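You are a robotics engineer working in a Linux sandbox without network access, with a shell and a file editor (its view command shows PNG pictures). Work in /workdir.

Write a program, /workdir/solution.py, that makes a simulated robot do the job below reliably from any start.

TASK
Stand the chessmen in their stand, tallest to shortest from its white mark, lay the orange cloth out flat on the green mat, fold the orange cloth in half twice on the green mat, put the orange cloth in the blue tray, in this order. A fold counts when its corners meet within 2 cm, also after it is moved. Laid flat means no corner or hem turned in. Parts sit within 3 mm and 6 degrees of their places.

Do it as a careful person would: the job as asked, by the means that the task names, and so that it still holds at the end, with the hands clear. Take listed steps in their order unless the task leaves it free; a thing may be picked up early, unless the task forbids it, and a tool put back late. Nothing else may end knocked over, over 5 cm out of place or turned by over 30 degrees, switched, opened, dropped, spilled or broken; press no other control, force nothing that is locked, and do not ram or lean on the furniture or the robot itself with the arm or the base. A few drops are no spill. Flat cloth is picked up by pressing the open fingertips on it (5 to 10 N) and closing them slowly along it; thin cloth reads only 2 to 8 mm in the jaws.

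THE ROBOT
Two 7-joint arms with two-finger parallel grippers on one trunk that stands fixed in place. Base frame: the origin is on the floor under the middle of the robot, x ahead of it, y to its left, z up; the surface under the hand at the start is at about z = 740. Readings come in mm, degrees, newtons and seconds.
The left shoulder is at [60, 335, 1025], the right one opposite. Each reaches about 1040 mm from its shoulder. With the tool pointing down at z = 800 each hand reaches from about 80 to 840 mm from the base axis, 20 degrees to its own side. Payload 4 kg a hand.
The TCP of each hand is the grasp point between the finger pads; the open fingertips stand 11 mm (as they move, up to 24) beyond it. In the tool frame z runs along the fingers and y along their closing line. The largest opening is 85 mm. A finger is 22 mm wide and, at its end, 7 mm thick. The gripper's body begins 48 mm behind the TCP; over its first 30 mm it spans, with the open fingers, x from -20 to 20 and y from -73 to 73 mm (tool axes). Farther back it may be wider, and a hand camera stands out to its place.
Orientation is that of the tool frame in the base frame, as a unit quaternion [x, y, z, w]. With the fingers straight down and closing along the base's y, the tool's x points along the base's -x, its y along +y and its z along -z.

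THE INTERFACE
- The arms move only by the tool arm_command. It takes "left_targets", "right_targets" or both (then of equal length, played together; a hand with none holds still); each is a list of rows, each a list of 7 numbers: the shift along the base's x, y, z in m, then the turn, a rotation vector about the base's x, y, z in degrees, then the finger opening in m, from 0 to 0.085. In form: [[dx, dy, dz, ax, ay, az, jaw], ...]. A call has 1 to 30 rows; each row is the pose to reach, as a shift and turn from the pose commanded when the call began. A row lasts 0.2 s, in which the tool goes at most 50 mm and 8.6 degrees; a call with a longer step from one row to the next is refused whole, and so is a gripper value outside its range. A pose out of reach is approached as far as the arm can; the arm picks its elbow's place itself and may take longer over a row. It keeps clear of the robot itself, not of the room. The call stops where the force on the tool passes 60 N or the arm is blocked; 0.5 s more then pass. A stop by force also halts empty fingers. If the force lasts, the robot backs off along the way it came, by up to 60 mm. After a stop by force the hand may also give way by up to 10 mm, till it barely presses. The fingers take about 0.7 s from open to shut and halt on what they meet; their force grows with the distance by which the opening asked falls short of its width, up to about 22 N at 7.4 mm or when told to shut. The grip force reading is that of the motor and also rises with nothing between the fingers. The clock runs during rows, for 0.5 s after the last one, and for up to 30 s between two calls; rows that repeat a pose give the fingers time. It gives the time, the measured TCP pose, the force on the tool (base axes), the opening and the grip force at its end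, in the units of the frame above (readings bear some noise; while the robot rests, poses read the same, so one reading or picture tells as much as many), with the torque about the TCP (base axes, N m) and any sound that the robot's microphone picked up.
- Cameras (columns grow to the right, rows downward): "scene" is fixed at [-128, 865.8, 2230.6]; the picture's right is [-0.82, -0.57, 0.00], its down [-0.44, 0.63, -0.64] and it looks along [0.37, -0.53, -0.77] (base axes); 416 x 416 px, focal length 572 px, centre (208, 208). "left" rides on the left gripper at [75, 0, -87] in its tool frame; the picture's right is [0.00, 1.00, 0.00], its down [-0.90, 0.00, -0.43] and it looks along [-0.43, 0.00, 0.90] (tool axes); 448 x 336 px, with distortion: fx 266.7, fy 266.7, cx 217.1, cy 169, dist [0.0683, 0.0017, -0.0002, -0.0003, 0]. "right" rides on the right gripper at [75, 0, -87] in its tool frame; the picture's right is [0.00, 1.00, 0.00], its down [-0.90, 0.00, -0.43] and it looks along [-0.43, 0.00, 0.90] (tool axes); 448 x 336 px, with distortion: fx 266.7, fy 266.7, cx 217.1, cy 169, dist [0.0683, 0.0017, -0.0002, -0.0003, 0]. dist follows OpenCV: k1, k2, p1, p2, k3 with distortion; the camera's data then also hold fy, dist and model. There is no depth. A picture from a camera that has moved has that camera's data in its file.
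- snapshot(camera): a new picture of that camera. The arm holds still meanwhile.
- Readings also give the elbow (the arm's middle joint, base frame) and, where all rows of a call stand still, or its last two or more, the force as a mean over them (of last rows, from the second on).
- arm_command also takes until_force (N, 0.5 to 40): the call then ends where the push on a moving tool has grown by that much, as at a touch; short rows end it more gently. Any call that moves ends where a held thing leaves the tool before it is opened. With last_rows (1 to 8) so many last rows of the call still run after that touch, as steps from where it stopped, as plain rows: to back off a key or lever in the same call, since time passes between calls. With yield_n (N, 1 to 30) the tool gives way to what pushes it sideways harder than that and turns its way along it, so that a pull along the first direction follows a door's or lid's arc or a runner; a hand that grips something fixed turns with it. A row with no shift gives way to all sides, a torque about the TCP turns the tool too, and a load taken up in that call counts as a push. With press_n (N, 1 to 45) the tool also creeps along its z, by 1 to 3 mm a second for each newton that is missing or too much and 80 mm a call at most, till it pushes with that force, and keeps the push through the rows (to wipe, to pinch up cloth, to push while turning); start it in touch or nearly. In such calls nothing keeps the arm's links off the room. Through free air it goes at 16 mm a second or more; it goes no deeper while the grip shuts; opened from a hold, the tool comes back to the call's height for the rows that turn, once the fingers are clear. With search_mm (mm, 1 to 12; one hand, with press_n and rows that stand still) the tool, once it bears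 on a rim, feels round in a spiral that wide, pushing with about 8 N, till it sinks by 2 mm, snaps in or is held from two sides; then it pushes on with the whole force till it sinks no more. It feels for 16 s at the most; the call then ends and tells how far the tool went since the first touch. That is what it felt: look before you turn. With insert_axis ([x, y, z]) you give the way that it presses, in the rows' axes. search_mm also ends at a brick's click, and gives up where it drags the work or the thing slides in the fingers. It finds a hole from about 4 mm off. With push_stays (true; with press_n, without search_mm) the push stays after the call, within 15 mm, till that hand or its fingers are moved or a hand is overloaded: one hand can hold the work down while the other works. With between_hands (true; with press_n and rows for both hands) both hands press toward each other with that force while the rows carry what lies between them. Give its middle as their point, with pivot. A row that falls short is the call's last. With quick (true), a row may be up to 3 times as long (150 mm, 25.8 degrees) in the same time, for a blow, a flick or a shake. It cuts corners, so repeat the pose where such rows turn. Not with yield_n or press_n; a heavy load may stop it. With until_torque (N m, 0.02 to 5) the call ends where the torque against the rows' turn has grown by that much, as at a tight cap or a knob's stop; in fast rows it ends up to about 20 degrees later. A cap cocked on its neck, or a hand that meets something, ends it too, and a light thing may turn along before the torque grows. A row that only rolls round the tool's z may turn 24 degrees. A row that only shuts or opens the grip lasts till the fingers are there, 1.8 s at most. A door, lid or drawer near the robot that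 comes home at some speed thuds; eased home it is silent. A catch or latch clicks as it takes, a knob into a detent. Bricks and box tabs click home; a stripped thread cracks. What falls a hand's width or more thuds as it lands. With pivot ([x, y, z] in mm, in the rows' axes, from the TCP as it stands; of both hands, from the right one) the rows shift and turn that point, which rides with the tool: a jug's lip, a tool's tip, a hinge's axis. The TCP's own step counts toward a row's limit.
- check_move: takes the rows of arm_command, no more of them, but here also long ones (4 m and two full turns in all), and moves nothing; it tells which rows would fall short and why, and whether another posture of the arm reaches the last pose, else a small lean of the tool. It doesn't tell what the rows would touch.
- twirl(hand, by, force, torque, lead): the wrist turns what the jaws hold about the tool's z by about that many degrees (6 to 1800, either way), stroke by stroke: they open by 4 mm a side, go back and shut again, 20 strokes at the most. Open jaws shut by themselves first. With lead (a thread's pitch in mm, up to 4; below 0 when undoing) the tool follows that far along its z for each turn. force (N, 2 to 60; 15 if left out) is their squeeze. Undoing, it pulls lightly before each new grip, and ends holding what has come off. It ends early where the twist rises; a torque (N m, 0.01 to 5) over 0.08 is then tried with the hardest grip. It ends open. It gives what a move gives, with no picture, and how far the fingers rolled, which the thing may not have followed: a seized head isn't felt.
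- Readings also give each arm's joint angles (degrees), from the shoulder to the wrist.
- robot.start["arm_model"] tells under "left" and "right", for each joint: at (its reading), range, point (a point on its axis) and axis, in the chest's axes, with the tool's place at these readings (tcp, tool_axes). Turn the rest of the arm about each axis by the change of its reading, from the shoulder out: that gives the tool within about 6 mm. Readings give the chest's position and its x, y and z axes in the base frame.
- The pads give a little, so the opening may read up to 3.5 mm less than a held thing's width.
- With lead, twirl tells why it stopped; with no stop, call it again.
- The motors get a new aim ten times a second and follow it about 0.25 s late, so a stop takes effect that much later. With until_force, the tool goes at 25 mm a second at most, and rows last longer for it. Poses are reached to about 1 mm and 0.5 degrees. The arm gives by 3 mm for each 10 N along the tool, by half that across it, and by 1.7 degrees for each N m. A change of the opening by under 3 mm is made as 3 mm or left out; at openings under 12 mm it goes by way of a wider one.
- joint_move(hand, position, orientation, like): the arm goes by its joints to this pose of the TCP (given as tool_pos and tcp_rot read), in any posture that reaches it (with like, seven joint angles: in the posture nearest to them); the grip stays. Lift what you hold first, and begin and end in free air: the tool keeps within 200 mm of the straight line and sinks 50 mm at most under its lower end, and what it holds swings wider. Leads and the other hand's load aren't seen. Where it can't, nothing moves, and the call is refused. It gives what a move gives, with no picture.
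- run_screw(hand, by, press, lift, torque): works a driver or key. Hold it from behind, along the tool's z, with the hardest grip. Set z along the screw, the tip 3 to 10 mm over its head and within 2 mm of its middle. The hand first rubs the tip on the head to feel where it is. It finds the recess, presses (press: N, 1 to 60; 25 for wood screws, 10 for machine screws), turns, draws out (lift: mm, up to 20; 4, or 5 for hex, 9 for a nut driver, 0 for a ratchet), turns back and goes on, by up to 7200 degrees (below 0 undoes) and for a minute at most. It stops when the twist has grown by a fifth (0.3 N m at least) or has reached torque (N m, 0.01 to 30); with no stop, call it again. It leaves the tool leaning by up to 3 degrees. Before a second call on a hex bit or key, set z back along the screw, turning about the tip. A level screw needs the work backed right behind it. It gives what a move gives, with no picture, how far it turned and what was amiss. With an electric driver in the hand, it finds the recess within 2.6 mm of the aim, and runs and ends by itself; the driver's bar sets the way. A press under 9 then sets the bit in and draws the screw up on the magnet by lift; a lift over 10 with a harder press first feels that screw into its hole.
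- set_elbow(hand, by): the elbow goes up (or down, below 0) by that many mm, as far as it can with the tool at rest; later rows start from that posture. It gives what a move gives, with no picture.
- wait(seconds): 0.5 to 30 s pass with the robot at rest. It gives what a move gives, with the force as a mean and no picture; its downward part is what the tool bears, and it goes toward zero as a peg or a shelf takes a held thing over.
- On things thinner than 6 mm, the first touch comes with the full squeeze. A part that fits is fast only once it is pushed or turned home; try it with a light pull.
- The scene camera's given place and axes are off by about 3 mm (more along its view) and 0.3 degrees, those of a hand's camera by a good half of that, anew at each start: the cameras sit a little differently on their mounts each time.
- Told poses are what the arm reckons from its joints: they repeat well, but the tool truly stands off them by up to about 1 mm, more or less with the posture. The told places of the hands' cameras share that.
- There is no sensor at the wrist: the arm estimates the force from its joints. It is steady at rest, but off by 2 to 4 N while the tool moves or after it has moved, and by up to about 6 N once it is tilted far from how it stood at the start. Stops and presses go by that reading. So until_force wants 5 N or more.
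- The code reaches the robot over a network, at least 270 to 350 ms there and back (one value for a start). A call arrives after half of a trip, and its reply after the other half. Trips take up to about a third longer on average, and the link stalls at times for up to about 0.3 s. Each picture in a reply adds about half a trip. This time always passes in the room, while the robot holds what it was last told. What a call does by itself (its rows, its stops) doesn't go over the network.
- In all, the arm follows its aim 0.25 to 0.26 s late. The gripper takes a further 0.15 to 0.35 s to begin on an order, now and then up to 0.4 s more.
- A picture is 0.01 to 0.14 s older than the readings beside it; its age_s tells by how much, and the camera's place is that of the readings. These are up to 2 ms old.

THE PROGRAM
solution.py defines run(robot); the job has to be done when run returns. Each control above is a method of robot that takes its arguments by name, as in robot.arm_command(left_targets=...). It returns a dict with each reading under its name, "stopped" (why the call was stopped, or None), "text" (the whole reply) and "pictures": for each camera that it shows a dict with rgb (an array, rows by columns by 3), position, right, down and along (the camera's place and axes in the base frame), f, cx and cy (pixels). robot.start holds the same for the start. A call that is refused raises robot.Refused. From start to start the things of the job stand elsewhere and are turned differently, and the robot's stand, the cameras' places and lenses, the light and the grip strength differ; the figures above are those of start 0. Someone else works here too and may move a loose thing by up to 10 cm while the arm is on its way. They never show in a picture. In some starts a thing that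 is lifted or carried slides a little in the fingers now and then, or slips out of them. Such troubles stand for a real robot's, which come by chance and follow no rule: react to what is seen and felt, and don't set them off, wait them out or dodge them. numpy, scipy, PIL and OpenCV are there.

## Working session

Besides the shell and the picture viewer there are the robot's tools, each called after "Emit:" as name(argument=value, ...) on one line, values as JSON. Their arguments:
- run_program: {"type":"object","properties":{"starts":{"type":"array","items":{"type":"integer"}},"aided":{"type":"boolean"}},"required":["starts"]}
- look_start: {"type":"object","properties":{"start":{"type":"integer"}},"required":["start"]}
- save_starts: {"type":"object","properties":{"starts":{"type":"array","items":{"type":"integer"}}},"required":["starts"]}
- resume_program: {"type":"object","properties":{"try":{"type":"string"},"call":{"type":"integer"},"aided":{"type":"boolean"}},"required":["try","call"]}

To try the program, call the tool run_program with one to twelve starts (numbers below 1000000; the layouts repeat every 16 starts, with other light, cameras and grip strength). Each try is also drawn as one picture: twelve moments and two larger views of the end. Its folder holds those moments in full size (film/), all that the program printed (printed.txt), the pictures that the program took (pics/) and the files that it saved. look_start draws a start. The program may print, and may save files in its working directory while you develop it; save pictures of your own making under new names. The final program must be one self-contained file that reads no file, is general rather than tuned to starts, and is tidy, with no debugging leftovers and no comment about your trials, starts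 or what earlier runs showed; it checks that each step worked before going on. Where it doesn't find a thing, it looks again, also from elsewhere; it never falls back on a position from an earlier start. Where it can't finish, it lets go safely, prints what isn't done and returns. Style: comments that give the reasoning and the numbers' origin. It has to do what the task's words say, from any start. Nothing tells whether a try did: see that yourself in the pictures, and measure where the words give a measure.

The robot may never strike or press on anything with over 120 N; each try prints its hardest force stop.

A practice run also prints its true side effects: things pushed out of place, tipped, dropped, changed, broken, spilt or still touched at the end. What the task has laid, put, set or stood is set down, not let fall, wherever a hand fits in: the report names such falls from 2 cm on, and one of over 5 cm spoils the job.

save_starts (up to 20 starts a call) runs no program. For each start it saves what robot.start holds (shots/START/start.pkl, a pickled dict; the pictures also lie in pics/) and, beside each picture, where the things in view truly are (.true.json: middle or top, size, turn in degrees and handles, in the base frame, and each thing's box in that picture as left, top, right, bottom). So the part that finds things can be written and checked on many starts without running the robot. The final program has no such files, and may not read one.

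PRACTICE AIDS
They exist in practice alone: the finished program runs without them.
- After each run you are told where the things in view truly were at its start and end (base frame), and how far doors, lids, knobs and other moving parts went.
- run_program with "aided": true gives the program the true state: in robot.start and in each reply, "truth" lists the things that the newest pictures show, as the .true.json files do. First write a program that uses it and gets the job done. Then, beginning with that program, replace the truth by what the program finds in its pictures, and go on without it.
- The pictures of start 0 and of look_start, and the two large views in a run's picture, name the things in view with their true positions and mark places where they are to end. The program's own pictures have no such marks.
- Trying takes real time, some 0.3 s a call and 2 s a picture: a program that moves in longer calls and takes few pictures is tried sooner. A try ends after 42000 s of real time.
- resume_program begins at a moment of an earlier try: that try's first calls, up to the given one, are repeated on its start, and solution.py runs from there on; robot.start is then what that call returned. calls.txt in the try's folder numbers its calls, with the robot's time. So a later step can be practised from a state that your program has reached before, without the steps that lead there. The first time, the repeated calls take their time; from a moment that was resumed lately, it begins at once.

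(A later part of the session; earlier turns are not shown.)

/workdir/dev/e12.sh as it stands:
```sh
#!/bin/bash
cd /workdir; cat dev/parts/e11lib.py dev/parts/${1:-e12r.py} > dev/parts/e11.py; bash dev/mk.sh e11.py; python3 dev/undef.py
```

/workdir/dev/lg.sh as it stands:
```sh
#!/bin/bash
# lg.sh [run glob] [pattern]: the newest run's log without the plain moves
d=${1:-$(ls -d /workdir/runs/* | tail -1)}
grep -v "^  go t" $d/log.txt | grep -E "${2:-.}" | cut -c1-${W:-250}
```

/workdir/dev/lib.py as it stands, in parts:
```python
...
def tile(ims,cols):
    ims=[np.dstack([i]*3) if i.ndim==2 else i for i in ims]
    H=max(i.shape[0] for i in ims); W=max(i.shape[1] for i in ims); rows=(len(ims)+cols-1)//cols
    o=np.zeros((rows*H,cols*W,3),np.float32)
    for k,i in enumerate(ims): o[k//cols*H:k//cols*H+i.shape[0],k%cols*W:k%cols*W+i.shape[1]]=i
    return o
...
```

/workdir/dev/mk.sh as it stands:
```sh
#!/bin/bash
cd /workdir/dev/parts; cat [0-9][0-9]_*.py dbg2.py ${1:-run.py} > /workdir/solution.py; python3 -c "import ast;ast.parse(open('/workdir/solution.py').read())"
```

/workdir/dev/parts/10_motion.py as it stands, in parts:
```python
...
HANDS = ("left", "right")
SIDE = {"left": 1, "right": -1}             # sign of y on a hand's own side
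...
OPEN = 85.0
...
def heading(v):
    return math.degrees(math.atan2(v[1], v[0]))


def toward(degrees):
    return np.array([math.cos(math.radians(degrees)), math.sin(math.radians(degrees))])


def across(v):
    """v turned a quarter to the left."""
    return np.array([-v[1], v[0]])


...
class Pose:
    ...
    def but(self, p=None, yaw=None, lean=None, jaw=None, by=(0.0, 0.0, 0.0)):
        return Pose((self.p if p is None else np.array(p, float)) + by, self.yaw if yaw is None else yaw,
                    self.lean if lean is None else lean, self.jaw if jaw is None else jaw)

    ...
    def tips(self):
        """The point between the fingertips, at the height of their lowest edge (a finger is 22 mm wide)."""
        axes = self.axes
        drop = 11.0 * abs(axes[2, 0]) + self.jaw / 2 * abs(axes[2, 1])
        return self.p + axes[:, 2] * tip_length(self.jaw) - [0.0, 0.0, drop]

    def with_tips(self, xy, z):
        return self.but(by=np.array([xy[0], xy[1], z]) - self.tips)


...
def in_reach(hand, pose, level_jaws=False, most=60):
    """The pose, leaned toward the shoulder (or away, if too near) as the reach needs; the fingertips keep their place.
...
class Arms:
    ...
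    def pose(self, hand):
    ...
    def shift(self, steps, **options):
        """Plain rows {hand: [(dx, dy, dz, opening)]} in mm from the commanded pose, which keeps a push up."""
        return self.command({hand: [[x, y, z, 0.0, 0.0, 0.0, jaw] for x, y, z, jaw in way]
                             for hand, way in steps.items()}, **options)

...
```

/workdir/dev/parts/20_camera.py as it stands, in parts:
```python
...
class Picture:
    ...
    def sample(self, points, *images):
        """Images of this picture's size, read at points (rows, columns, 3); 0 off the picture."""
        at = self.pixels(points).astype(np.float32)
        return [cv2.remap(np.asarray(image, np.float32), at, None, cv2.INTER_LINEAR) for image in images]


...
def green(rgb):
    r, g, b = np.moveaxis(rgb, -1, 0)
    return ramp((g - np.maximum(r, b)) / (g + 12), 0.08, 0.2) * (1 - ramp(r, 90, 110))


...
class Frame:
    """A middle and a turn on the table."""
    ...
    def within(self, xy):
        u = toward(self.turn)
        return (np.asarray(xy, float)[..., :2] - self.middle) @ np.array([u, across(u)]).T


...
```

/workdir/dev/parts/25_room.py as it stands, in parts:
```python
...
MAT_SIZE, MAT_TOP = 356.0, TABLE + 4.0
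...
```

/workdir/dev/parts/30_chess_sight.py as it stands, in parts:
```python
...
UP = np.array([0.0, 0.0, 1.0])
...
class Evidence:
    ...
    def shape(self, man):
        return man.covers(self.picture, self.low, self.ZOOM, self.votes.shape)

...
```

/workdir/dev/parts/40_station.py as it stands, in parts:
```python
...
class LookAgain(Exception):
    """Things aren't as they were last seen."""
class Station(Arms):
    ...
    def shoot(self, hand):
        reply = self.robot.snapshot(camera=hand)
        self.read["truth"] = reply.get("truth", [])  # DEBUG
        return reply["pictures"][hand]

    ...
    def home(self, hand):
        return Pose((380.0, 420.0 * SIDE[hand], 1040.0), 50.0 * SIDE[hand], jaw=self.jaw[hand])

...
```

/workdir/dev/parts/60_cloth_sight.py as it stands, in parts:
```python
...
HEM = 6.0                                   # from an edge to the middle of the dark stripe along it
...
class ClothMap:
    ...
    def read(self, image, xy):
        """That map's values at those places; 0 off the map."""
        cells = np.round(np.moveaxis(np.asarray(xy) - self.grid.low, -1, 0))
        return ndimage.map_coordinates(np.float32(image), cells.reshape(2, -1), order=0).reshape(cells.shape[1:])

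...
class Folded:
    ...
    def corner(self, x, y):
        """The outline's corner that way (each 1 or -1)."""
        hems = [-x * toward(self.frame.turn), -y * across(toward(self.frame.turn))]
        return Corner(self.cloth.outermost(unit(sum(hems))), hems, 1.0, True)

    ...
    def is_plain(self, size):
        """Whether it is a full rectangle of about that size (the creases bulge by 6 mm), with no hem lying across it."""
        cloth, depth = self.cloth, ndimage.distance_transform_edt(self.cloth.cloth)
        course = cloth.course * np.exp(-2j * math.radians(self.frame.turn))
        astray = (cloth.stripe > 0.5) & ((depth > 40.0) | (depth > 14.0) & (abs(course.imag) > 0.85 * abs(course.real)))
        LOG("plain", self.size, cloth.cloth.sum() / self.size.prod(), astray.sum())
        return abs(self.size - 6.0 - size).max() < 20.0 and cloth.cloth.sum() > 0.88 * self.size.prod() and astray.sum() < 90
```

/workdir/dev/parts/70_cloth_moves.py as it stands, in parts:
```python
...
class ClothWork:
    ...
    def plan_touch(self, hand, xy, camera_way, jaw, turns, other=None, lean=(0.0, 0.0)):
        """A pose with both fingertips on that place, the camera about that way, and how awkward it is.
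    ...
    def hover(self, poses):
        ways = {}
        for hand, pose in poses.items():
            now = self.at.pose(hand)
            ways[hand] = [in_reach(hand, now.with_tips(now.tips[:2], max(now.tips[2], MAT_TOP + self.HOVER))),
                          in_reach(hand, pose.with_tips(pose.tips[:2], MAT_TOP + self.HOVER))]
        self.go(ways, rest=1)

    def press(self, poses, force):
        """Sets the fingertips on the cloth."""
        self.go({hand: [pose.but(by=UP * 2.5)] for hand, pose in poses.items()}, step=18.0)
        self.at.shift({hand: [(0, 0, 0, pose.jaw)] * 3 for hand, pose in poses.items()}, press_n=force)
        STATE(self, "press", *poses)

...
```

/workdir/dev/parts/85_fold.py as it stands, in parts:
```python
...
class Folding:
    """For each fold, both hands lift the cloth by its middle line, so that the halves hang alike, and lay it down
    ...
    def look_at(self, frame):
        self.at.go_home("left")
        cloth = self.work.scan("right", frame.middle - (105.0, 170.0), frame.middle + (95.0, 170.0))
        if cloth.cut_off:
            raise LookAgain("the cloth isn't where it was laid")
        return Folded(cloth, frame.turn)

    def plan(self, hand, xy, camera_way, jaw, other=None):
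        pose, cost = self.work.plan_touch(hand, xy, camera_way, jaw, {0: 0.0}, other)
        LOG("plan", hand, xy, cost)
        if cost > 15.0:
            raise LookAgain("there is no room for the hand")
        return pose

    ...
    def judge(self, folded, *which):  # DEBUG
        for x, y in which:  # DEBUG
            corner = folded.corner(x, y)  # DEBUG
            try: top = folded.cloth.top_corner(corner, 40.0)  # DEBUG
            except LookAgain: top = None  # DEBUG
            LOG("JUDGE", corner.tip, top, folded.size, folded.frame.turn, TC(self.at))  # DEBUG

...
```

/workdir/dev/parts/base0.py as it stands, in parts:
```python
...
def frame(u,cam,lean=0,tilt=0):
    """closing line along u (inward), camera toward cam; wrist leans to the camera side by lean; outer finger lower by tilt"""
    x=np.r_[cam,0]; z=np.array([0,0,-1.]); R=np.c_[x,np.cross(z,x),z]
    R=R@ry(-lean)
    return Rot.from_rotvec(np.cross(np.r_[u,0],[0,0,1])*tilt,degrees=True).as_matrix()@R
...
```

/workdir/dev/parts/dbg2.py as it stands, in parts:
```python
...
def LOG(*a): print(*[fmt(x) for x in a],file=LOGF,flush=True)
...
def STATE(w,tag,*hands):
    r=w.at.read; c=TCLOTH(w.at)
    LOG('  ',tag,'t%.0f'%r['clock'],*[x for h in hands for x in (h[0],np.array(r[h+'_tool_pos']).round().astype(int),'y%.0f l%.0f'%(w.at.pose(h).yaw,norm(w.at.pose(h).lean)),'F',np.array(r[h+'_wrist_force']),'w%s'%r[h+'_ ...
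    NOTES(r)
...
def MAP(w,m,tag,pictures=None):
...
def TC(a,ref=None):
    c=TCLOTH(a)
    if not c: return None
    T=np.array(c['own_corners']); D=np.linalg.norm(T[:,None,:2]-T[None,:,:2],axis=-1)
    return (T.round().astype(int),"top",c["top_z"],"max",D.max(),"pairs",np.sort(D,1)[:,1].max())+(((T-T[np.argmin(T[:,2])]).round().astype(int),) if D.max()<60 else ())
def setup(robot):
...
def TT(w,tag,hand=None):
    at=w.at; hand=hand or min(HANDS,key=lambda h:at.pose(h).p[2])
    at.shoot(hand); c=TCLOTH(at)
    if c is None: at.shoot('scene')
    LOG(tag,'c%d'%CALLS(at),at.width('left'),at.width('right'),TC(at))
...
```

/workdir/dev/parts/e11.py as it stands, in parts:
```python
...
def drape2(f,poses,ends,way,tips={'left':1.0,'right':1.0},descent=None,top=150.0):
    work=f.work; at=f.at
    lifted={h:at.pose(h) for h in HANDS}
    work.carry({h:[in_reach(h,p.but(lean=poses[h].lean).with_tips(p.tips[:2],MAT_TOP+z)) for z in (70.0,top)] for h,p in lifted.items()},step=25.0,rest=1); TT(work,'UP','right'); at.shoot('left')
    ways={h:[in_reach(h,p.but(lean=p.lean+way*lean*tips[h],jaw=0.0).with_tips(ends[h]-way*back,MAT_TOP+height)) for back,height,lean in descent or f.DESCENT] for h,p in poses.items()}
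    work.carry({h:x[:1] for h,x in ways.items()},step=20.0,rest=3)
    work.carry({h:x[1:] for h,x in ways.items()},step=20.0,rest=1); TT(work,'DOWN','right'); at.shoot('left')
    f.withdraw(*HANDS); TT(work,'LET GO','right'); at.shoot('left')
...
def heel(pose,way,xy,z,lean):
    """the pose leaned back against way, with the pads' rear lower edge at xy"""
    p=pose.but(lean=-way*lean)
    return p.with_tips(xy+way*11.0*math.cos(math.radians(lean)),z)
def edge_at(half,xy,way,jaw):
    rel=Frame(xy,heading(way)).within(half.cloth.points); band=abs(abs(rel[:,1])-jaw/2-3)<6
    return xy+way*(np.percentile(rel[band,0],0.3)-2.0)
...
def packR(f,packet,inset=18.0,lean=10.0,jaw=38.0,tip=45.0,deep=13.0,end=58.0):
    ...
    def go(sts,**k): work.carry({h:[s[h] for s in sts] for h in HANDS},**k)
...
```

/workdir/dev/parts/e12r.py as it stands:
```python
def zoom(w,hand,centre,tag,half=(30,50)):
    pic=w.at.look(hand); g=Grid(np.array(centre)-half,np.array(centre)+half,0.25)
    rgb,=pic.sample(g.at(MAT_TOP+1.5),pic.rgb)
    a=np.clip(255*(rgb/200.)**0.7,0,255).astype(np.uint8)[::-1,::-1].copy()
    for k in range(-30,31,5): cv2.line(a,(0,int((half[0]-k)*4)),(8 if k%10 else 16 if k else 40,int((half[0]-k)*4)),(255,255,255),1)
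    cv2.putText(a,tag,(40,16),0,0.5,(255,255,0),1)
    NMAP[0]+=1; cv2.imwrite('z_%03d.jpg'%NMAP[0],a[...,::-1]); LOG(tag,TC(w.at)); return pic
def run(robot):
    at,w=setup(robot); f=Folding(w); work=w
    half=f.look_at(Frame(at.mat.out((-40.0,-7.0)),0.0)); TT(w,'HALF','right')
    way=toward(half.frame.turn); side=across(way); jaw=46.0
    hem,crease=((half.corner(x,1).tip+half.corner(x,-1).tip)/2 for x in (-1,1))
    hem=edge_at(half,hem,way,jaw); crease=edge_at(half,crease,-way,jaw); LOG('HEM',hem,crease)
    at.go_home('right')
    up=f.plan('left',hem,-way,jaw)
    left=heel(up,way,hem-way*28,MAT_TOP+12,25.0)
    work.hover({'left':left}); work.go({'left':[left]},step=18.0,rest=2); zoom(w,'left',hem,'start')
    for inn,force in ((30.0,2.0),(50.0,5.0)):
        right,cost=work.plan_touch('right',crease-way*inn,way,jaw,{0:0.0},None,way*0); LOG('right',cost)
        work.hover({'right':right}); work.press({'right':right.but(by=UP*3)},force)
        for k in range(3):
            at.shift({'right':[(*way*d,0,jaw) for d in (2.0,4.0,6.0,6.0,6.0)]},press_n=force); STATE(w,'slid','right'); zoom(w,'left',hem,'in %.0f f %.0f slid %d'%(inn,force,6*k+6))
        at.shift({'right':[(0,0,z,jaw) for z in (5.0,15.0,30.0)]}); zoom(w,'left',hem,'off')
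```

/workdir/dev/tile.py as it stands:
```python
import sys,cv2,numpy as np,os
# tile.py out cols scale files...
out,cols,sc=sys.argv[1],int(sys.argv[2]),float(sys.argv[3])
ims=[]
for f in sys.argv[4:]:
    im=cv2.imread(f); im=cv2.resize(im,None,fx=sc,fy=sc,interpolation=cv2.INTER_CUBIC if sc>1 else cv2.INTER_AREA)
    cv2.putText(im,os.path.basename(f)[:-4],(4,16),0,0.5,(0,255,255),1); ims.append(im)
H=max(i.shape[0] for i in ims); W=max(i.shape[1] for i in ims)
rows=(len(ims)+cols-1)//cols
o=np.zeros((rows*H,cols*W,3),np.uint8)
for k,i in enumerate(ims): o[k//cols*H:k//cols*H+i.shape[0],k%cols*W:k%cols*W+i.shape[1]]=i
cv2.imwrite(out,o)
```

View /workdir/dev/v.png

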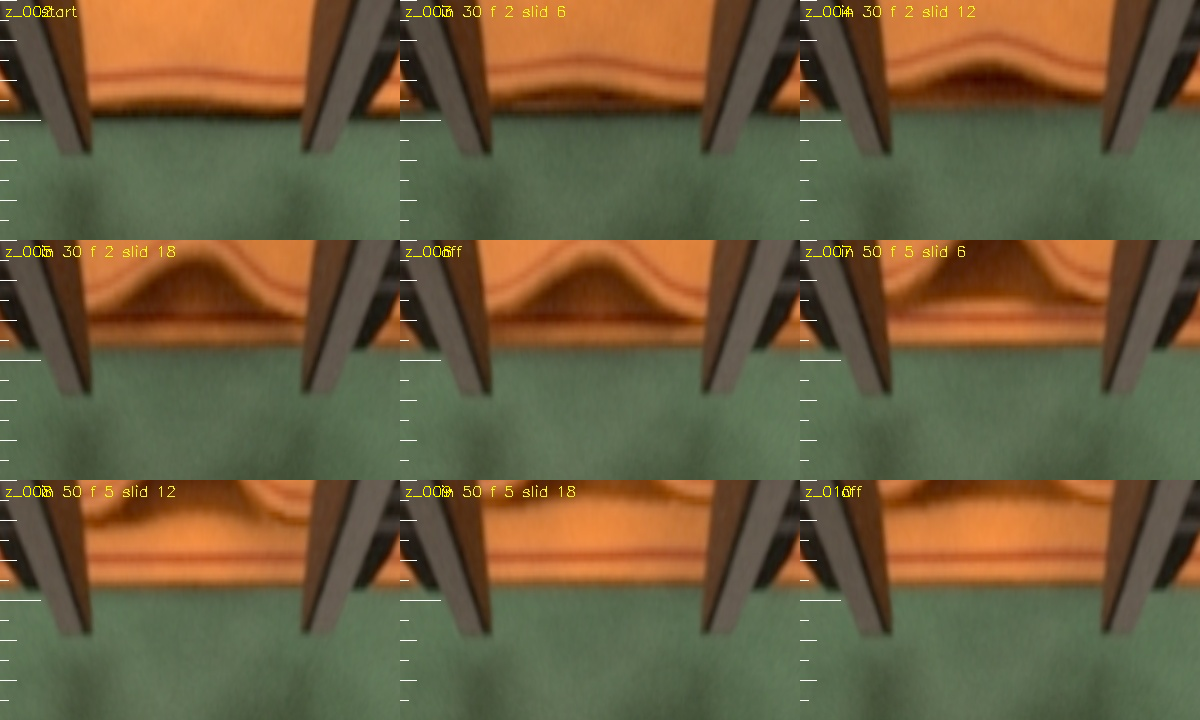

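```bash
cd /workdir; python3 - <<'EOF'
s=open('dev/parts/e12r.py').read()
z=s[:s.index('def run(robot)')]
open('dev/parts/e12r.py','w').write(z+'''
def hem_edge(w,hem,way,jaw,tag):
    pic=zoom(w,'left',hem,tag); fr=Frame(hem,heading(way)); d=np.arange(-20.0,30.0,0.25); ys=np.array([-30,-27,-24,24,27,30.0])
    pts=fr.out(np.stack([*np.meshgrid(d,ys),np.full((len(ys),len(d)),MAT_TOP+0.5)],-1))
    share,=pic.sample(pts,green(pic.soft)); e=(share>0.5).cumprod(axis=1).sum(axis=1)*0.25-20
    LOG('EDGE',tag,e); return np.median(e.reshape(2,3),axis=1).max()
def twiceS(f,half,jaw=46.0,lean=22.0,inn=45.0,slide=20.0,back=16.0,over=4.5,cin=4.0):
    work,at=f.work,f.at; w=work; mat=at.mat; way=toward(half.frame.turn); side=across(way)
    hem,crease=((half.corner(x,1).tip+half.corner(x,-1).tip)/2 for x in (-1,1))
    hem=edge_at(half,hem,way,jaw); crease=edge_at(half,crease,-way,jaw); LOG('HEM',hem,crease)
    up=f.plan('left',hem,-way,jaw,at.home('right'))
    view=heel(up.but(jaw=OPEN),way,hem-way*20,MAT_TOP+25,15.0)
    right,cost=work.plan_touch('right',crease-way*inn,way,jaw,{0:0.0},at.home('left'))
    work.hover({'right':right}); work.hover({'left':view}); work.go({'left':[view]},rest=2)
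    e0=hem_edge(w,hem,way,jaw,'start')
    work.press({'right':right.but(by=UP*3)},4.0)
    def draw(by):
        n=max(math.ceil(abs(by)/3),1); at.shift({'right':[(*way*by*min(k/n,1),0,jaw) for k in range(1,n+3)]},press_n=4.0); STATE(w,'slid','right')
    draw(slide); e=hem_edge(w,hem,way,jaw,'slid')
    left=heel(up,way,hem+way*(e+over),MAT_TOP+1.5,lean)
    work.go({'left':[left.but(by=UP*15)]},rest=2); work.press({'left':left},7.0); zoom(w,'left',hem,'stepped')
    if back: draw(-back); zoom(w,'left',hem,'back')
    at.shift({'right':[(0,0,z,jaw) for z in (6.0,14.0,22.0)]})
    right,cost=work.plan_touch('right',crease-way*cin,way,jaw,{0:0.0},None)
    work.go({'right':[right.but(by=UP*22)]},rest=1); zoom(w,'right',crease,'crease'); work.press({'right':right},7.0)
    at.shift({h:[(0,0,0,j) for j in (jaw,38.0,28.0,14.0,0.0,0.0,0.0)] for h in HANDS},press_n=7.0); STATE(work,'shut',*HANDS)
    at.shift({h:[(0,0,z,0.0) for z in (3.0,3.0,8.0,16.0,28.0)] for h in HANDS}); TT(work,'PINCHED','left'); at.shoot('right')
    onward=np.clip(crease[1]+60.0,*half.frame.within(crease)[1]-half.frame.within(mat.middle)[1]+(-5.0,55.0))
    ends={h:at.pose(h).tips[:2]-side*onward-way*30.0 for h in HANDS}
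    poses={'left':left,'right':right.but(lean=(0.0,0.0))}
    drape2(f,poses,ends,-side,descent=((175.0,138.0,0.0),(140.0,118.0,5.0),(100.0,90.0,20.0),(60.0,52.0,35.0),(30.0,26.0,45.0),(0.0,12.0,45.0)))
    work.go({h:[in_reach(h,at.pose(h).but(lean=p.lean,by=(0.0,120.0*SIDE[h],120.0)))] for h,p in poses.items()})
    packet=f.look_at(Frame(half.frame.out((-30.0,65.0-onward)),half.frame.turn))
    f.judge(packet,(-1,1)); packet.is_plain(f.HALF)
    if (TC(at) or [0]*5)[4]>40: raise LookAgain('bad')
    return packet
def run(robot):
    at,w=setup(robot); f=Folding(w)
    half=f.look_at(Frame(at.mat.out((-40.0,-7.0)),0.0)); TT(w,'HALF','right')
    try:
        p=twiceS(f,half); packR(f,p)
    except LookAgain as why: print(why); LOG('FAILED',why)
''')
EOF
bash dev/e12.sh
cat > dev/e12v.sh <<'EOF'
#!/bin/bash
cd /workdir; d=$(ls -d runs/* | tail -1)
dev/lg.sh "" "^[A-Za-z]|shut|>" | grep -v -E "^(MAP|plan|None|setup|HALF|HEM|start|BEFORE|UNDER|JUDGE|tray|crease|stepped)" | sed -E 's/\[\[\[[0-9].*\]\] (top [0-9]+)\.00 (max [0-9.]+) pairs [0-9.]+ (\[\[.*)/\1 \2 \3/' | cut -c1-170
python3 dev/tile.py dev/v2.png 4 0.72 $(ls $d/pics/*.png | grep -v scene | sed -n "${1:-10,30p}") >/dev/null
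if ls $d/z_*.jpg >/dev/null 2>&1; then python3 dev/tile.py dev/v.png 5 0.64 $d/z_*.jpg >/dev/null; python3 -c "
import cv2,numpy as np
a,b=cv2.imread('dev/v.png'),cv2.imread('dev/v2.png'); W=max(a.shape[1],b.shape[1]); cv2.imwrite('dev/v.png',np.vstack([np.pad(x,((0,0),(0,W-x.shape[1]),(0,0))) for x in (a,b)]))"; else cp dev/v2.png dev/v.png; fi
EOF
```

```text
(no output)
```

Emit:
resume_program(try="063_start58", call=276, aided=true)

```text
start 58: the program ran to its end; ended at 649 s after 51 calls; force stops 0; side effects: none; picture: runs/103_start58/film.png
truly, at the start (base frame, mm): walnut display stand middle [637.0, 287.0, 750.0], turned -81.0 degrees; brass king middle [475.0, 137.0, 780.0], turned -68.0 degrees; brass queen middle [476.0, 380.0, 775.0], turned 122.0 degrees; brass bishop middle [550.0, 230.0, 770.0], turned -24.0 degrees; brass rook middle [550.0, 143.0, 765.0], turned 138.0 degrees; brass pawn middle [481.0, 196.0, 761.0], turned 138.0 degrees; brass pawn middle [460.0, 331.0, 761.0], turned -12.0 degrees; orange cloth middle [835.0, -335.0, 758.0], its own corners [[755.0, -291.0, 749.0], [752.0, -386.0, 751.0], [935.0, -331.0, 741.0], [875.0, -206.0, 741.0]], 35% lying open; green mat top [612.0, -80.0, 744.0], turned 90.0 degrees; blue tray top [556.0, -390.0, 744.0], turned 85.0 degrees; blue tray middle [556.0, -390.0, 752.0], turned -95.0 degrees
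truly, at the end (base frame, mm): walnut display stand middle [637.0, 288.0, 750.0], turned -82.0 degrees; brass king middle [622.0, 392.0, 792.0], turned -52.0 degrees; brass queen middle [628.0, 350.0, 787.0], turned 142.0 degrees; brass bishop middle [634.0, 309.0, 782.0], turned -4.0 degrees; brass rook middle [640.0, 267.0, 777.0], turned 157.0 degrees; brass pawn middle [646.0, 226.0, 773.0], turned 155.0 degrees; brass pawn middle [652.0, 184.0, 773.0], turned 4.0 degrees; orange cloth middle [552.0, -11.0, 751.0], its own corners [[488.0, 65.0, 745.0], [499.0, 85.0, 745.0], [484.0, 53.0, 749.0], [481.0, 33.0, 745.0]], 27% lying open; green mat top [612.0, -80.0, 744.0], turned 90.0 degrees; red tape gun middle [509.0, 697.0, 769.0], turned 5.0 degrees; blue tray middle [556.0, -390.0, 752.0], turned -95.0 degrees
bad
```

```bash
cd /workdir; bash dev/e12v.sh '10,13p;16,17p;23,32p'; ls runs/103*/pics | wc -l
```

```text
EDGE start [0. 0. -0.2 -20. 0.8 0.5]
slid [[[505 -234 748] [502 58 745] [507 54 747] [508 -226 757]] top 758.00 max 292.02 pairs 8.54]
EDGE slid [9. 9. 9. 9.8 9.5 9.2]
back [[[505 -234 748] [502 58 745] [506 56 747] [507 -227 756]] top 759.00 max 292.02 pairs 7.28]
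  shut t611 l [514 -91 771] y0 l23 F [0.4 -2.4 7.3] w2.9 r [643 -88 770] y-180 l0 F [-0.6 -1.6 6.5] w8.8
PINCHED c612 2.40 1.90 [[[510 -222 750] [495 34 745] [500 34 747] [509 -207 756]] top 795.00 max 256.44 pairs 15.03]
UP c616 2.40 1.90 [[[511 -110 762] [510 -74 767] [504 -45 785] [508 -121 784]] top 920.00 max 76.11 pairs 29.61]
DOWN c625 2.40 1.90 top 781 max 55.03 [[0 0 0] [11 21 0] [-4 -11 4] [-7 -31 0]]]
LET GO c629 22.30 22.10 top 775 max 55.03 [[0 0 0] [11 20 0] [-4 -12 4] [-7 -32 0]]]
plain [152.4 179. ] 0.87 0
FAILED bad
44
```

View /workdir/dev/v.png

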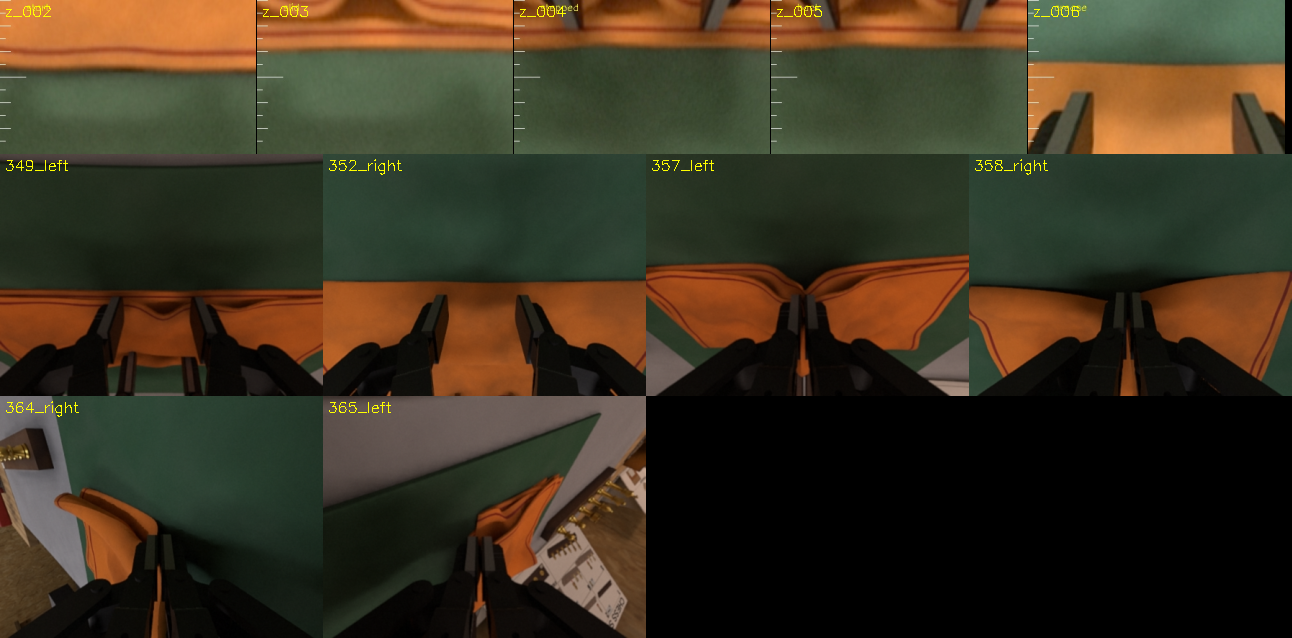

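```bash
cd /workdir; cat > dev/zz.py <<'EOF'
import cv2,numpy as np,sys
# zz.py cols x0 y0 x1 y1 scale files: brightened crops
c=int(sys.argv[1]); x0,y0,x1,y1=map(int,sys.argv[2:6]); s=float(sys.argv[6]); T=[]
for f in sys.argv[7:]:
    a=cv2.resize((255*(cv2.imread(f)[y0:y1,x0:x1]/200.)**0.6).clip(0,255).astype(np.uint8),None,fx=s,fy=s,interpolation=cv2.INTER_CUBIC)
    cv2.putText(a,f.split('/')[1][:3]+' '+f.split('/')[-1][:-4],(3,12),0,0.4,(0,255,255),1); T.append(a)
T+=[T[0]*0]*(-len(T)%c)
cv2.imwrite('dev/v.png',np.vstack([np.hstack(T[i:i+c]) for i in range(0,len(T),c)]))
EOF
ls runs/103*/pics | grep png | tr '\n' ' '; ls runs/097*/pics | grep png | tr '\n' ' '; python3 dev/zz.py 3 110 120 330 260 2 runs/103*/pics/{349,357,361}_left.png $(ls runs/097*/pics/*_left.png | sed -n '3,5p')
```

```text
324_right.png 325_scene.png 327_right.png 328_right.png 330_right.png 332_right.png 333_right.png 338_left.png 342_left.png 347_left.png 349_left.png 352_right.png 357_left.png 358_right.png 360_right.png 361_left.png 364_right.png 365_left.png 368_right.png 369_left.png 375_right.png 377_right.png 324_right.png 325_scene.png 327_right.png 328_right.png 330_right.png 332_right.png 333_right.png 339_left.png 341_left.png 344_left.png 351_left.png 352_right.png 354_right.png 355_left.png 358_right.png 359_left.png 361_right.png 363_left.png 369_right.png 371_right.png 373_right.png 383_right.png 384_left.png 386_right.png 387_left.png 391_right.png 392_left.png 394_right.png 395_left.png 402_right.png 404_right.png 
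```

View /workdir/dev/v.png

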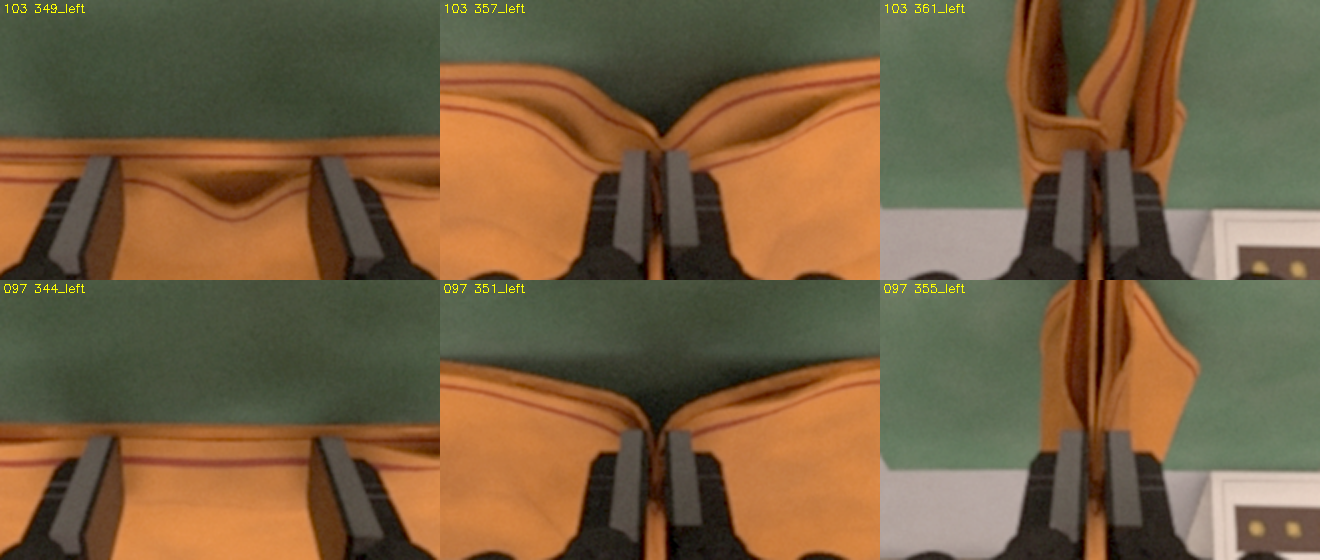

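```bash
cd /workdir; python3 - <<'EOF'
s=open('dev/parts/e12r.py').read()
s=s.replace("lean=22.0,inn=45.0,slide=20.0,back=16.0,over=4.5,cin=4.0","lean=35.0,inn=34.0,slide=18.0,back=0.0,over=3.5,cin=4.0")
s=s.replace("right.but(by=UP*3)},4.0)","right.but(by=UP*3)},2.5)").replace("press_n=4.0); STATE(w,'slid'","press_n=2.5); STATE(w,'slid'").replace("abs(by)/3","abs(by)/2")
s=s.replace("""zoom(w,'right',crease,'crease'); work.press({'right':right},7.0)""","""pic=zoom(w,'right',crease,'crease')
    fr=Frame(crease,heading(way)); d=np.arange(30.0,-10.0,-0.25); ys=np.array([-14,-10,10,14.0])
    share,=pic.sample(fr.out(np.stack([*np.meshgrid(d,ys),np.full((len(ys),len(d)),MAT_TOP+4.0)],-1)),green(pic.soft)); c=30-(share>0.5).cumprod(axis=1).sum(axis=1)*0.25; LOG('CREASE',c)
    right=right.but(by=(*way*(np.median(c)-2.0),0.0)); work.press({'right':right},7.0)""")
s=s.replace("poses={'left':left,'right'","poses={'left':left.but(lean=-way*22.0),'right'")
open('dev/parts/e12r.py','w').write(s)
EOF
bash dev/e12.sh
cat > dev/e12v.sh <<'EOF'
#!/bin/bash
cd /workdir; d=$(ls -d runs/* | tail -1)
dev/lg.sh "" "^[A-Za-z]|shut|>" | grep -v -E "^(MAP|plan|None|setup|HALF|HEM|start|BEFORE|UNDER|JUDGE|tray|crease|stepped)" | sed -E 's/\[\[\[[0-9].*\]\] (top [0-9]+)\.00 (max [0-9.]+) pairs [0-9.]+ (\[\[.*)/\1 \2 \3/' | cut -c1-170
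python3 dev/zz.py 4 110 120 330 260 1.45 $(ls $d/pics/*_left.png | sed -n "${2:-2,5p}"); cp dev/v.png dev/v3.png
rm -f dev/v2.png; python3 dev/tile.py dev/v2.png 4 0.71 $(ls $d/pics/*.png | grep -v scene | sed -n "${1:-10,30p}") >/dev/null
python3 -c "
import cv2,numpy as np
I=[x for x in (cv2.imread('dev/v3.png'),cv2.imread('dev/v2.png')) if x is not None]; W=max(x.shape[1] for x in I); cv2.imwrite('dev/v.png',np.vstack([np.pad(x,((0,0),(0,W-x.shape[1]),(0,0))) for x in I]))"
EOF
```

```text
(no output)
```

Emit:
resume_program(try="063_start58", call=276, aided=true)

```text
start 58: the program ran to its end; ended at 653 s after 49 calls; force stops 0; side effects: none; picture: runs/104_start58/film.png
truly, at the start (base frame, mm): walnut display stand middle [637.0, 287.0, 750.0], turned -81.0 degrees; brass king middle [475.0, 137.0, 780.0], turned -68.0 degrees; brass queen middle [476.0, 380.0, 775.0], turned 122.0 degrees; brass bishop middle [550.0, 230.0, 770.0], turned -24.0 degrees; brass rook middle [550.0, 143.0, 765.0], turned 138.0 degrees; brass pawn middle [481.0, 196.0, 761.0], turned 138.0 degrees; brass pawn middle [460.0, 331.0, 761.0], turned -12.0 degrees; orange cloth middle [835.0, -335.0, 758.0], its own corners [[755.0, -291.0, 749.0], [752.0, -386.0, 751.0], [935.0, -331.0, 741.0], [875.0, -206.0, 741.0]], 35% lying open; green mat top [612.0, -80.0, 744.0], turned 90.0 degrees; blue tray top [556.0, -390.0, 744.0], turned 85.0 degrees; blue tray middle [556.0, -390.0, 752.0], turned -95.0 degrees
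truly, at the end (base frame, mm): walnut display stand middle [637.0, 288.0, 750.0], turned -82.0 degrees; brass king middle [622.0, 392.0, 792.0], turned -52.0 degrees; brass queen middle [628.0, 350.0, 787.0], turned 142.0 degrees; brass bishop middle [634.0, 309.0, 782.0], turned -4.0 degrees; brass rook middle [640.0, 267.0, 777.0], turned 157.0 degrees; brass pawn middle [646.0, 226.0, 773.0], turned 155.0 degrees; brass pawn middle [652.0, 184.0, 773.0], turned 4.0 degrees; orange cloth middle [582.0, -2.0, 757.0], its own corners [[642.0, -12.0, 745.0], [598.0, 87.0, 747.0], [478.0, 49.0, 745.0], [493.0, 15.0, 745.0]], 32% lying open; green mat top [612.0, -80.0, 744.0], turned 90.0 degrees; red tape gun middle [509.0, 697.0, 769.0], turned 5.0 degrees; blue tray middle [556.0, -390.0, 752.0], turned -95.0 degrees
the cloth isn't where it was laid
```

```bash
cd /workdir; bash dev/e12v.sh '12p;15p;19p;27,35p'
```

```text
EDGE start [-0.2 0.2 -0.2 0.8 0.5 0.2]
slid [[[508 -234 748] [503 57 745] [506 54 747] [509 -228 757]] top 758.00 max 291.04 pairs 6.08]
EDGE slid [11.2 11. 11.2 11.5 11.5 11.2]
CREASE [13. 12.8 12.8 12.5]
  shut t612 l [512 -90 771] y0 l36 F [-0.1 -0.5 8.6] w6.5 r [654 -88 770] y-180 l0 F [-1.8 -1.5 7. ] w6.8
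PINCHED c614 2.40 1.60 [[[514 -221 749] [503 40 745] [506 33 747] [512 -204 756]] top 789.00 max 261.23 pairs 17.12]
UP c618 2.40 1.60 [[[621 -166 751] [598 0 745] [515 -82 764] [515 -121 772]] top 914.00 max 167.59 pairs 116.67]
DOWN c627 2.40 1.60 [[[642 -12 746] [599 87 749] [478 48 749] [493 15 745]] top 791.00 max 174.63 pairs 107.94]
LET GO c632 22.30 21.60 [[[642 -12 745] [598 87 747] [478 49 745] [493 15 745]] top 787.00 max 174.98 pairs 108.34]
FAILED the cloth isn't where it was laid
```

View /workdir/dev/v.png

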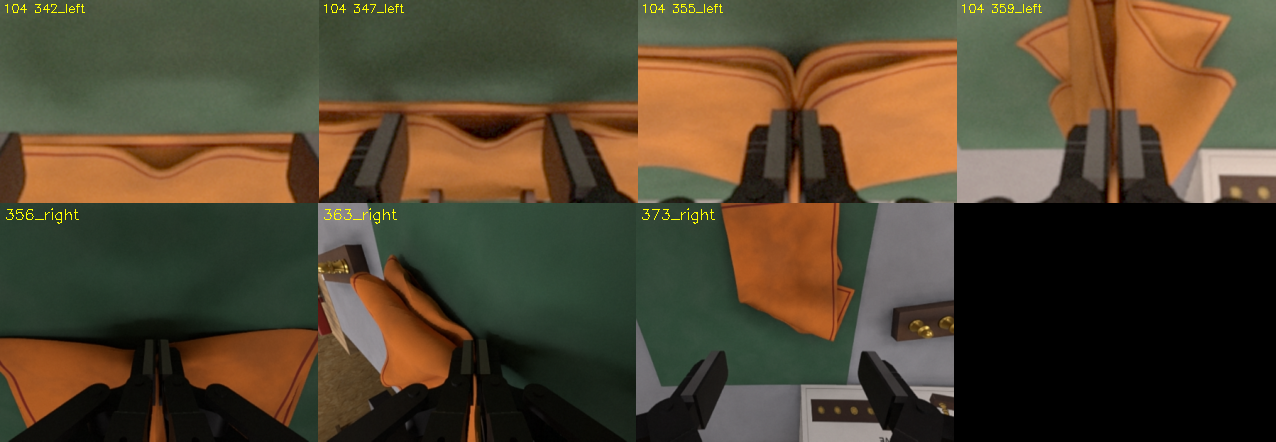

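```bash
cd /workdir; python3 - <<'EOF'
s=open('dev/parts/e12r.py').read()
z=s[:s.index('def twiceS')]
open('dev/parts/e12r.py','w').write(z+'''
def twiceS(f,half,jaw=46.0,lean=25.0,inn=45.0,by=16.0,over=4.0,cin=4.0):
    work,at=f.work,f.at; w=work; mat=at.mat; way=toward(half.frame.turn); side=across(way)
    hem,crease=((half.corner(x,1).tip+half.corner(x,-1).tip)/2 for x in (-1,1))
    hem=edge_at(half,hem,way,jaw); crease=edge_at(half,crease,-way,jaw); LOG('HEM',hem,crease)
    up=f.plan('left',hem,-way,jaw,at.home('right'))
    view=heel(up.but(jaw=OPEN),way,hem-way*25,MAT_TOP+22,lean)
    right=f.plan('right',crease-way*inn,-side,56.0,at.home('left'))
    work.hover({'right':right}); work.press({'right':right.but(by=UP*3)},8.0)
    work.hover({'left':view.but(by=(-40,0,0))}); work.go({'left':[view]},rest=2)
    e0=hem_edge(w,hem,way,jaw,'start')
    def draw(to):
        j0=at.jaw['right']; n=round(abs(to-j0)/4); js=np.linspace(j0,to,n+1)
        at.shift({'right':[(*way*(j0-p)/2,0.0,b) for a,b in zip(js,js[1:]) for p in (a,b)]+[(*way*(j0-to)/2,0.0,to)]*2},press_n=8.0); STATE(w,'drawn','right')
    draw(56.0-by); e=hem_edge(w,hem,way,jaw,'slid')
    left=heel(up,way,hem+way*(e+over),MAT_TOP+1.5,lean)
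    work.go({'left':[left.but(by=UP*15)]},rest=2); work.press({'left':left},7.0); zoom(w,'left',hem,'stepped')
    draw(56.0); at.shift({'right':[(0,0,z,56.0) for z in (6.0,20.0,50.0)]}); zoom(w,'left',hem,'back')
    right,cost=work.plan_touch('right',crease-way*cin,way,jaw,{0:0.0},None)
    work.go({'right':[right.but(by=UP*50),right.but(by=UP*22)]},rest=1); pic=zoom(w,'right',crease,'crease')
    fr=Frame(crease,heading(way)); d=np.arange(30.0,-10.0,-0.25); ys=np.array([-14,-10,10,14.0])
    share,=pic.sample(fr.out(np.stack([*np.meshgrid(d,ys),np.full((len(ys),len(d)),MAT_TOP+4.0)],-1)),green(pic.soft)); c=30-(share>0.5).cumprod(axis=1).sum(axis=1)*0.25; LOG('CREASE',c)
    right=right.but(by=(*way*(np.median(c)-2.0),0.0)); work.press({'right':right},7.0)
    at.shift({h:[(0,0,0,j) for j in (jaw,38.0,28.0,14.0,0.0,0.0,0.0)] for h in HANDS},press_n=7.0); STATE(work,'shut',*HANDS)
    at.shift({h:[(0,0,z,0.0) for z in (3.0,3.0,8.0,16.0,28.0)] for h in HANDS}); TT(work,'PINCHED','left'); at.shoot('right')
    onward=np.clip(crease[1]+60.0,*half.frame.within(crease)[1]-half.frame.within(mat.middle)[1]+(-5.0,55.0))
    ends={h:at.pose(h).tips[:2]-side*onward-way*30.0 for h in HANDS}
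    poses={'left':left.but(lean=-way*22.0),'right':right.but(lean=(0.0,0.0))}
    drape2(f,poses,ends,-side,descent=((175.0,138.0,0.0),(140.0,118.0,5.0),(100.0,90.0,20.0),(60.0,52.0,35.0),(30.0,26.0,45.0),(0.0,12.0,45.0)))
    work.go({h:[in_reach(h,at.pose(h).but(lean=p.lean,by=(0.0,120.0*SIDE[h],120.0)))] for h,p in poses.items()})
    packet=f.look_at(Frame(half.frame.out((-30.0,65.0-onward)),half.frame.turn))
    f.judge(packet,(-1,1)); packet.is_plain(f.HALF)
    if (TC(at) or [0]*5)[4]>40: raise LookAgain('bad')
    return packet
def run(robot):
    at,w=setup(robot); f=Folding(w)
    half=f.look_at(Frame(at.mat.out((-40.0,-7.0)),0.0)); TT(w,'HALF','right')
    try:
        p=twiceS(f,half); packR(f,p)
    except LookAgain as why: print(why); LOG('FAILED',why)
''')
EOF
bash dev/e12.sh
```

```text
(no output)
```

Emit:
resume_program(try="063_start58", call=276, aided=true)

```text
start 58: the program ran to its end; ended at 627 s after 34 calls; force stops 0; side effects: polishing cloth is still touched; picture: runs/105_start58/film.png
truly, at the start (base frame, mm): walnut display stand middle [637.0, 287.0, 750.0], turned -81.0 degrees; brass king middle [475.0, 137.0, 780.0], turned -68.0 degrees; brass queen middle [476.0, 380.0, 775.0], turned 122.0 degrees; brass bishop middle [550.0, 230.0, 770.0], turned -24.0 degrees; brass rook middle [550.0, 143.0, 765.0], turned 138.0 degrees; brass pawn middle [481.0, 196.0, 761.0], turned 138.0 degrees; brass pawn middle [460.0, 331.0, 761.0], turned -12.0 degrees; orange cloth middle [835.0, -335.0, 758.0], its own corners [[755.0, -291.0, 749.0], [752.0, -386.0, 751.0], [935.0, -331.0, 741.0], [875.0, -206.0, 741.0]], 35% lying open; green mat top [612.0, -80.0, 744.0], turned 90.0 degrees; blue tray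 top [556.0, -390.0, 744.0], turned 85.0 degrees; blue tray middle [556.0, -390.0, 752.0], turned -95.0 degrees
truly, at the end (base frame, mm): walnut display stand middle [637.0, 288.0, 750.0], turned -82.0 degrees; brass king middle [622.0, 392.0, 792.0], turned -52.0 degrees; brass queen middle [628.0, 350.0, 787.0], turned 142.0 degrees; brass bishop middle [634.0, 309.0, 782.0], turned -4.0 degrees; brass rook middle [640.0, 267.0, 777.0], turned 157.0 degrees; brass pawn middle [646.0, 226.0, 773.0], turned 155.0 degrees; brass pawn middle [652.0, 184.0, 773.0], turned 4.0 degrees; orange cloth middle [541.0, -85.0, 822.0], its own corners [[454.0, -101.0, 770.0], [494.0, -99.0, 764.0], [491.0, -101.0, 778.0], [488.0, -137.0, 791.0]], 17% lying open; green mat top [612.0, -80.0, 744.0], turned 90.0 degrees; blue tray top [556.0, -390.0, 744.0], turned 85.0 degrees; blue tray middle [556.0, -390.0, 752.0], turned -95.0 degrees; chessmen leaflet middle [886.0, 220.0, 873.0], turned -90.0 degrees
the cloth isn't in the fingers
```

```bash
cd /workdir; bash dev/e12v.sh '13p;16p;20p;27,35p' '2,5p'
```

```text
EDGE start [0. -0.5 0. 1. 0.5 1. ]
slid [[[501 -237 748] [497 60 745] [498 55 747] [502 -227 757]] top 762.00 max 297.03 pairs 10.05]
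EDGE slid [3.2 3.2 2.8 3.8 3.2 3.2]
back [[[501 -237 748] [497 60 745] [498 56 747] [502 -228 756]] top 761.00 max 297.03 pairs 9.06]
CREASE [2.8 2.8 3.2 3.5]
  shut t621 l [506 -89 770] y1 l25 F [-1.3 2.3 6.5] w4.3 r [643 -88 770] y-180 l0 F [-1.6 0.3 7.5] w0.0
PINCHED c624 2.90 0.00 [[[495 -217 748] [495 37 745] [496 34 747] [496 -204 756]] top 791.00 max 254.00 pairs 13.04]
FAILED the cloth isn't in the fingers
```

View /workdir/dev/v.png

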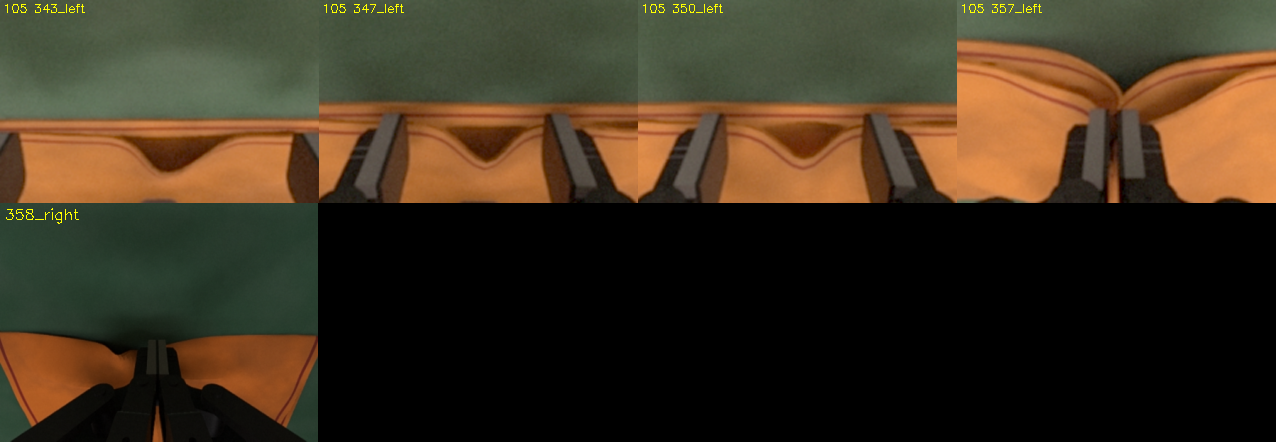

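```bash
cd /workdir; python3 - <<'EOF'
s=open('dev/parts/e12r.py').read()
z=s[:s.index('def twiceS')]
open('dev/parts/e13r.py','w').write(z+'''
def run(robot):
    at,w=setup(robot); f=Folding(w); work=w
    half=f.look_at(Frame(at.mat.out((-40.0,-7.0)),0.0)); TT(w,'HALF','right')
    way=toward(half.frame.turn); side=across(way); jaw=46.0
    hem,crease=((half.corner(x,1).tip+half.corner(x,-1).tip)/2 for x in (-1,1))
    hem=edge_at(half,hem,way,jaw); crease=edge_at(half,crease,-way,jaw); LOG('HEM',hem,crease)
    up=f.plan('left',hem,-way,jaw,at.home('right'))
    view=heel(up.but(jaw=OPEN),way,hem-way*30,MAT_TOP+15,25.0)
    right=f.plan('right',hem+way*60,way,jaw,at.home('left'))
    work.hover({'right':right}); work.press({'right':right},7.0)
    work.hover({'left':view.but(by=(-40,0,0))}); work.go({'left':[view]},rest=2)
    at.shift({'right':[(0,0,0,j) for j in (38.0,28.0,14.0,0.0,0.0,0.0)]},press_n=7.0)
    at.shift({'right':[(0,0,z,0.0) for z in (3.0,3.0,3.0)]}); TT(w,'R pinched','left')
    R=at.pose('right')
    for lean,z,x in ((20,5,0),(20,20,0),(20,20,10),(20,35,10)):
        work.go({'right':[R.but(lean=way*lean).with_tips(R.tips[:2]+way*x,MAT_TOP+z)]},step=5.0,rest=2); TT(w,'R %d %d %d'%(lean,z,x),'left')
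    work.go({'right':[R.but(lean=way*20).with_tips(R.tips[:2],MAT_TOP+5)]},step=5.0,rest=2); TT(w,'R back','left')
''')
EOF
bash dev/e12.sh e13r.py
```

```text
(no output)
```

Emit:
resume_program(try="063_start58", call=276, aided=true)

```text
start 58: the program ran to its end; ended at 608 s after 28 calls; force stops 0; side effects: polishing cloth is still touched; picture: runs/106_start58/film.png
truly, at the start (base frame, mm): walnut display stand middle [637.0, 287.0, 750.0], turned -81.0 degrees; brass king middle [475.0, 137.0, 780.0], turned -68.0 degrees; brass queen middle [476.0, 380.0, 775.0], turned 122.0 degrees; brass bishop middle [550.0, 230.0, 770.0], turned -24.0 degrees; brass rook middle [550.0, 143.0, 765.0], turned 138.0 degrees; brass pawn middle [481.0, 196.0, 761.0], turned 138.0 degrees; brass pawn middle [460.0, 331.0, 761.0], turned -12.0 degrees; orange cloth middle [835.0, -335.0, 758.0], its own corners [[755.0, -291.0, 749.0], [752.0, -386.0, 751.0], [935.0, -331.0, 741.0], [875.0, -206.0, 741.0]], 35% lying open; green mat top [612.0, -80.0, 744.0], turned 90.0 degrees; blue tray top [556.0, -390.0, 744.0], turned 85.0 degrees; blue tray middle [556.0, -390.0, 752.0], turned -95.0 degrees
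truly, at the end (base frame, mm): walnut display stand middle [637.0, 288.0, 750.0], turned -82.0 degrees; brass king middle [622.0, 392.0, 792.0], turned -52.0 degrees; brass queen middle [628.0, 350.0, 787.0], turned 142.0 degrees; brass bishop middle [634.0, 309.0, 782.0], turned -4.0 degrees; brass rook middle [640.0, 267.0, 777.0], turned 157.0 degrees; brass pawn middle [646.0, 226.0, 773.0], turned 155.0 degrees; brass pawn middle [652.0, 184.0, 773.0], turned 4.0 degrees; orange cloth middle [562.0, -88.0, 749.0], its own corners [[501.0, -237.0, 749.0], [497.0, 57.0, 745.0], [472.0, 24.0, 745.0], [487.0, -195.0, 756.0]], 49% lying open; green mat top [612.0, -80.0, 744.0], turned 90.0 degrees; blue tray top [556.0, -390.0, 744.0], turned 85.0 degrees; blue tray middle [556.0, -390.0, 752.0], turned -95.0 degrees; chessmen leaflet middle [886.0, 220.0, 873.0], turned -90.0 degrees
```

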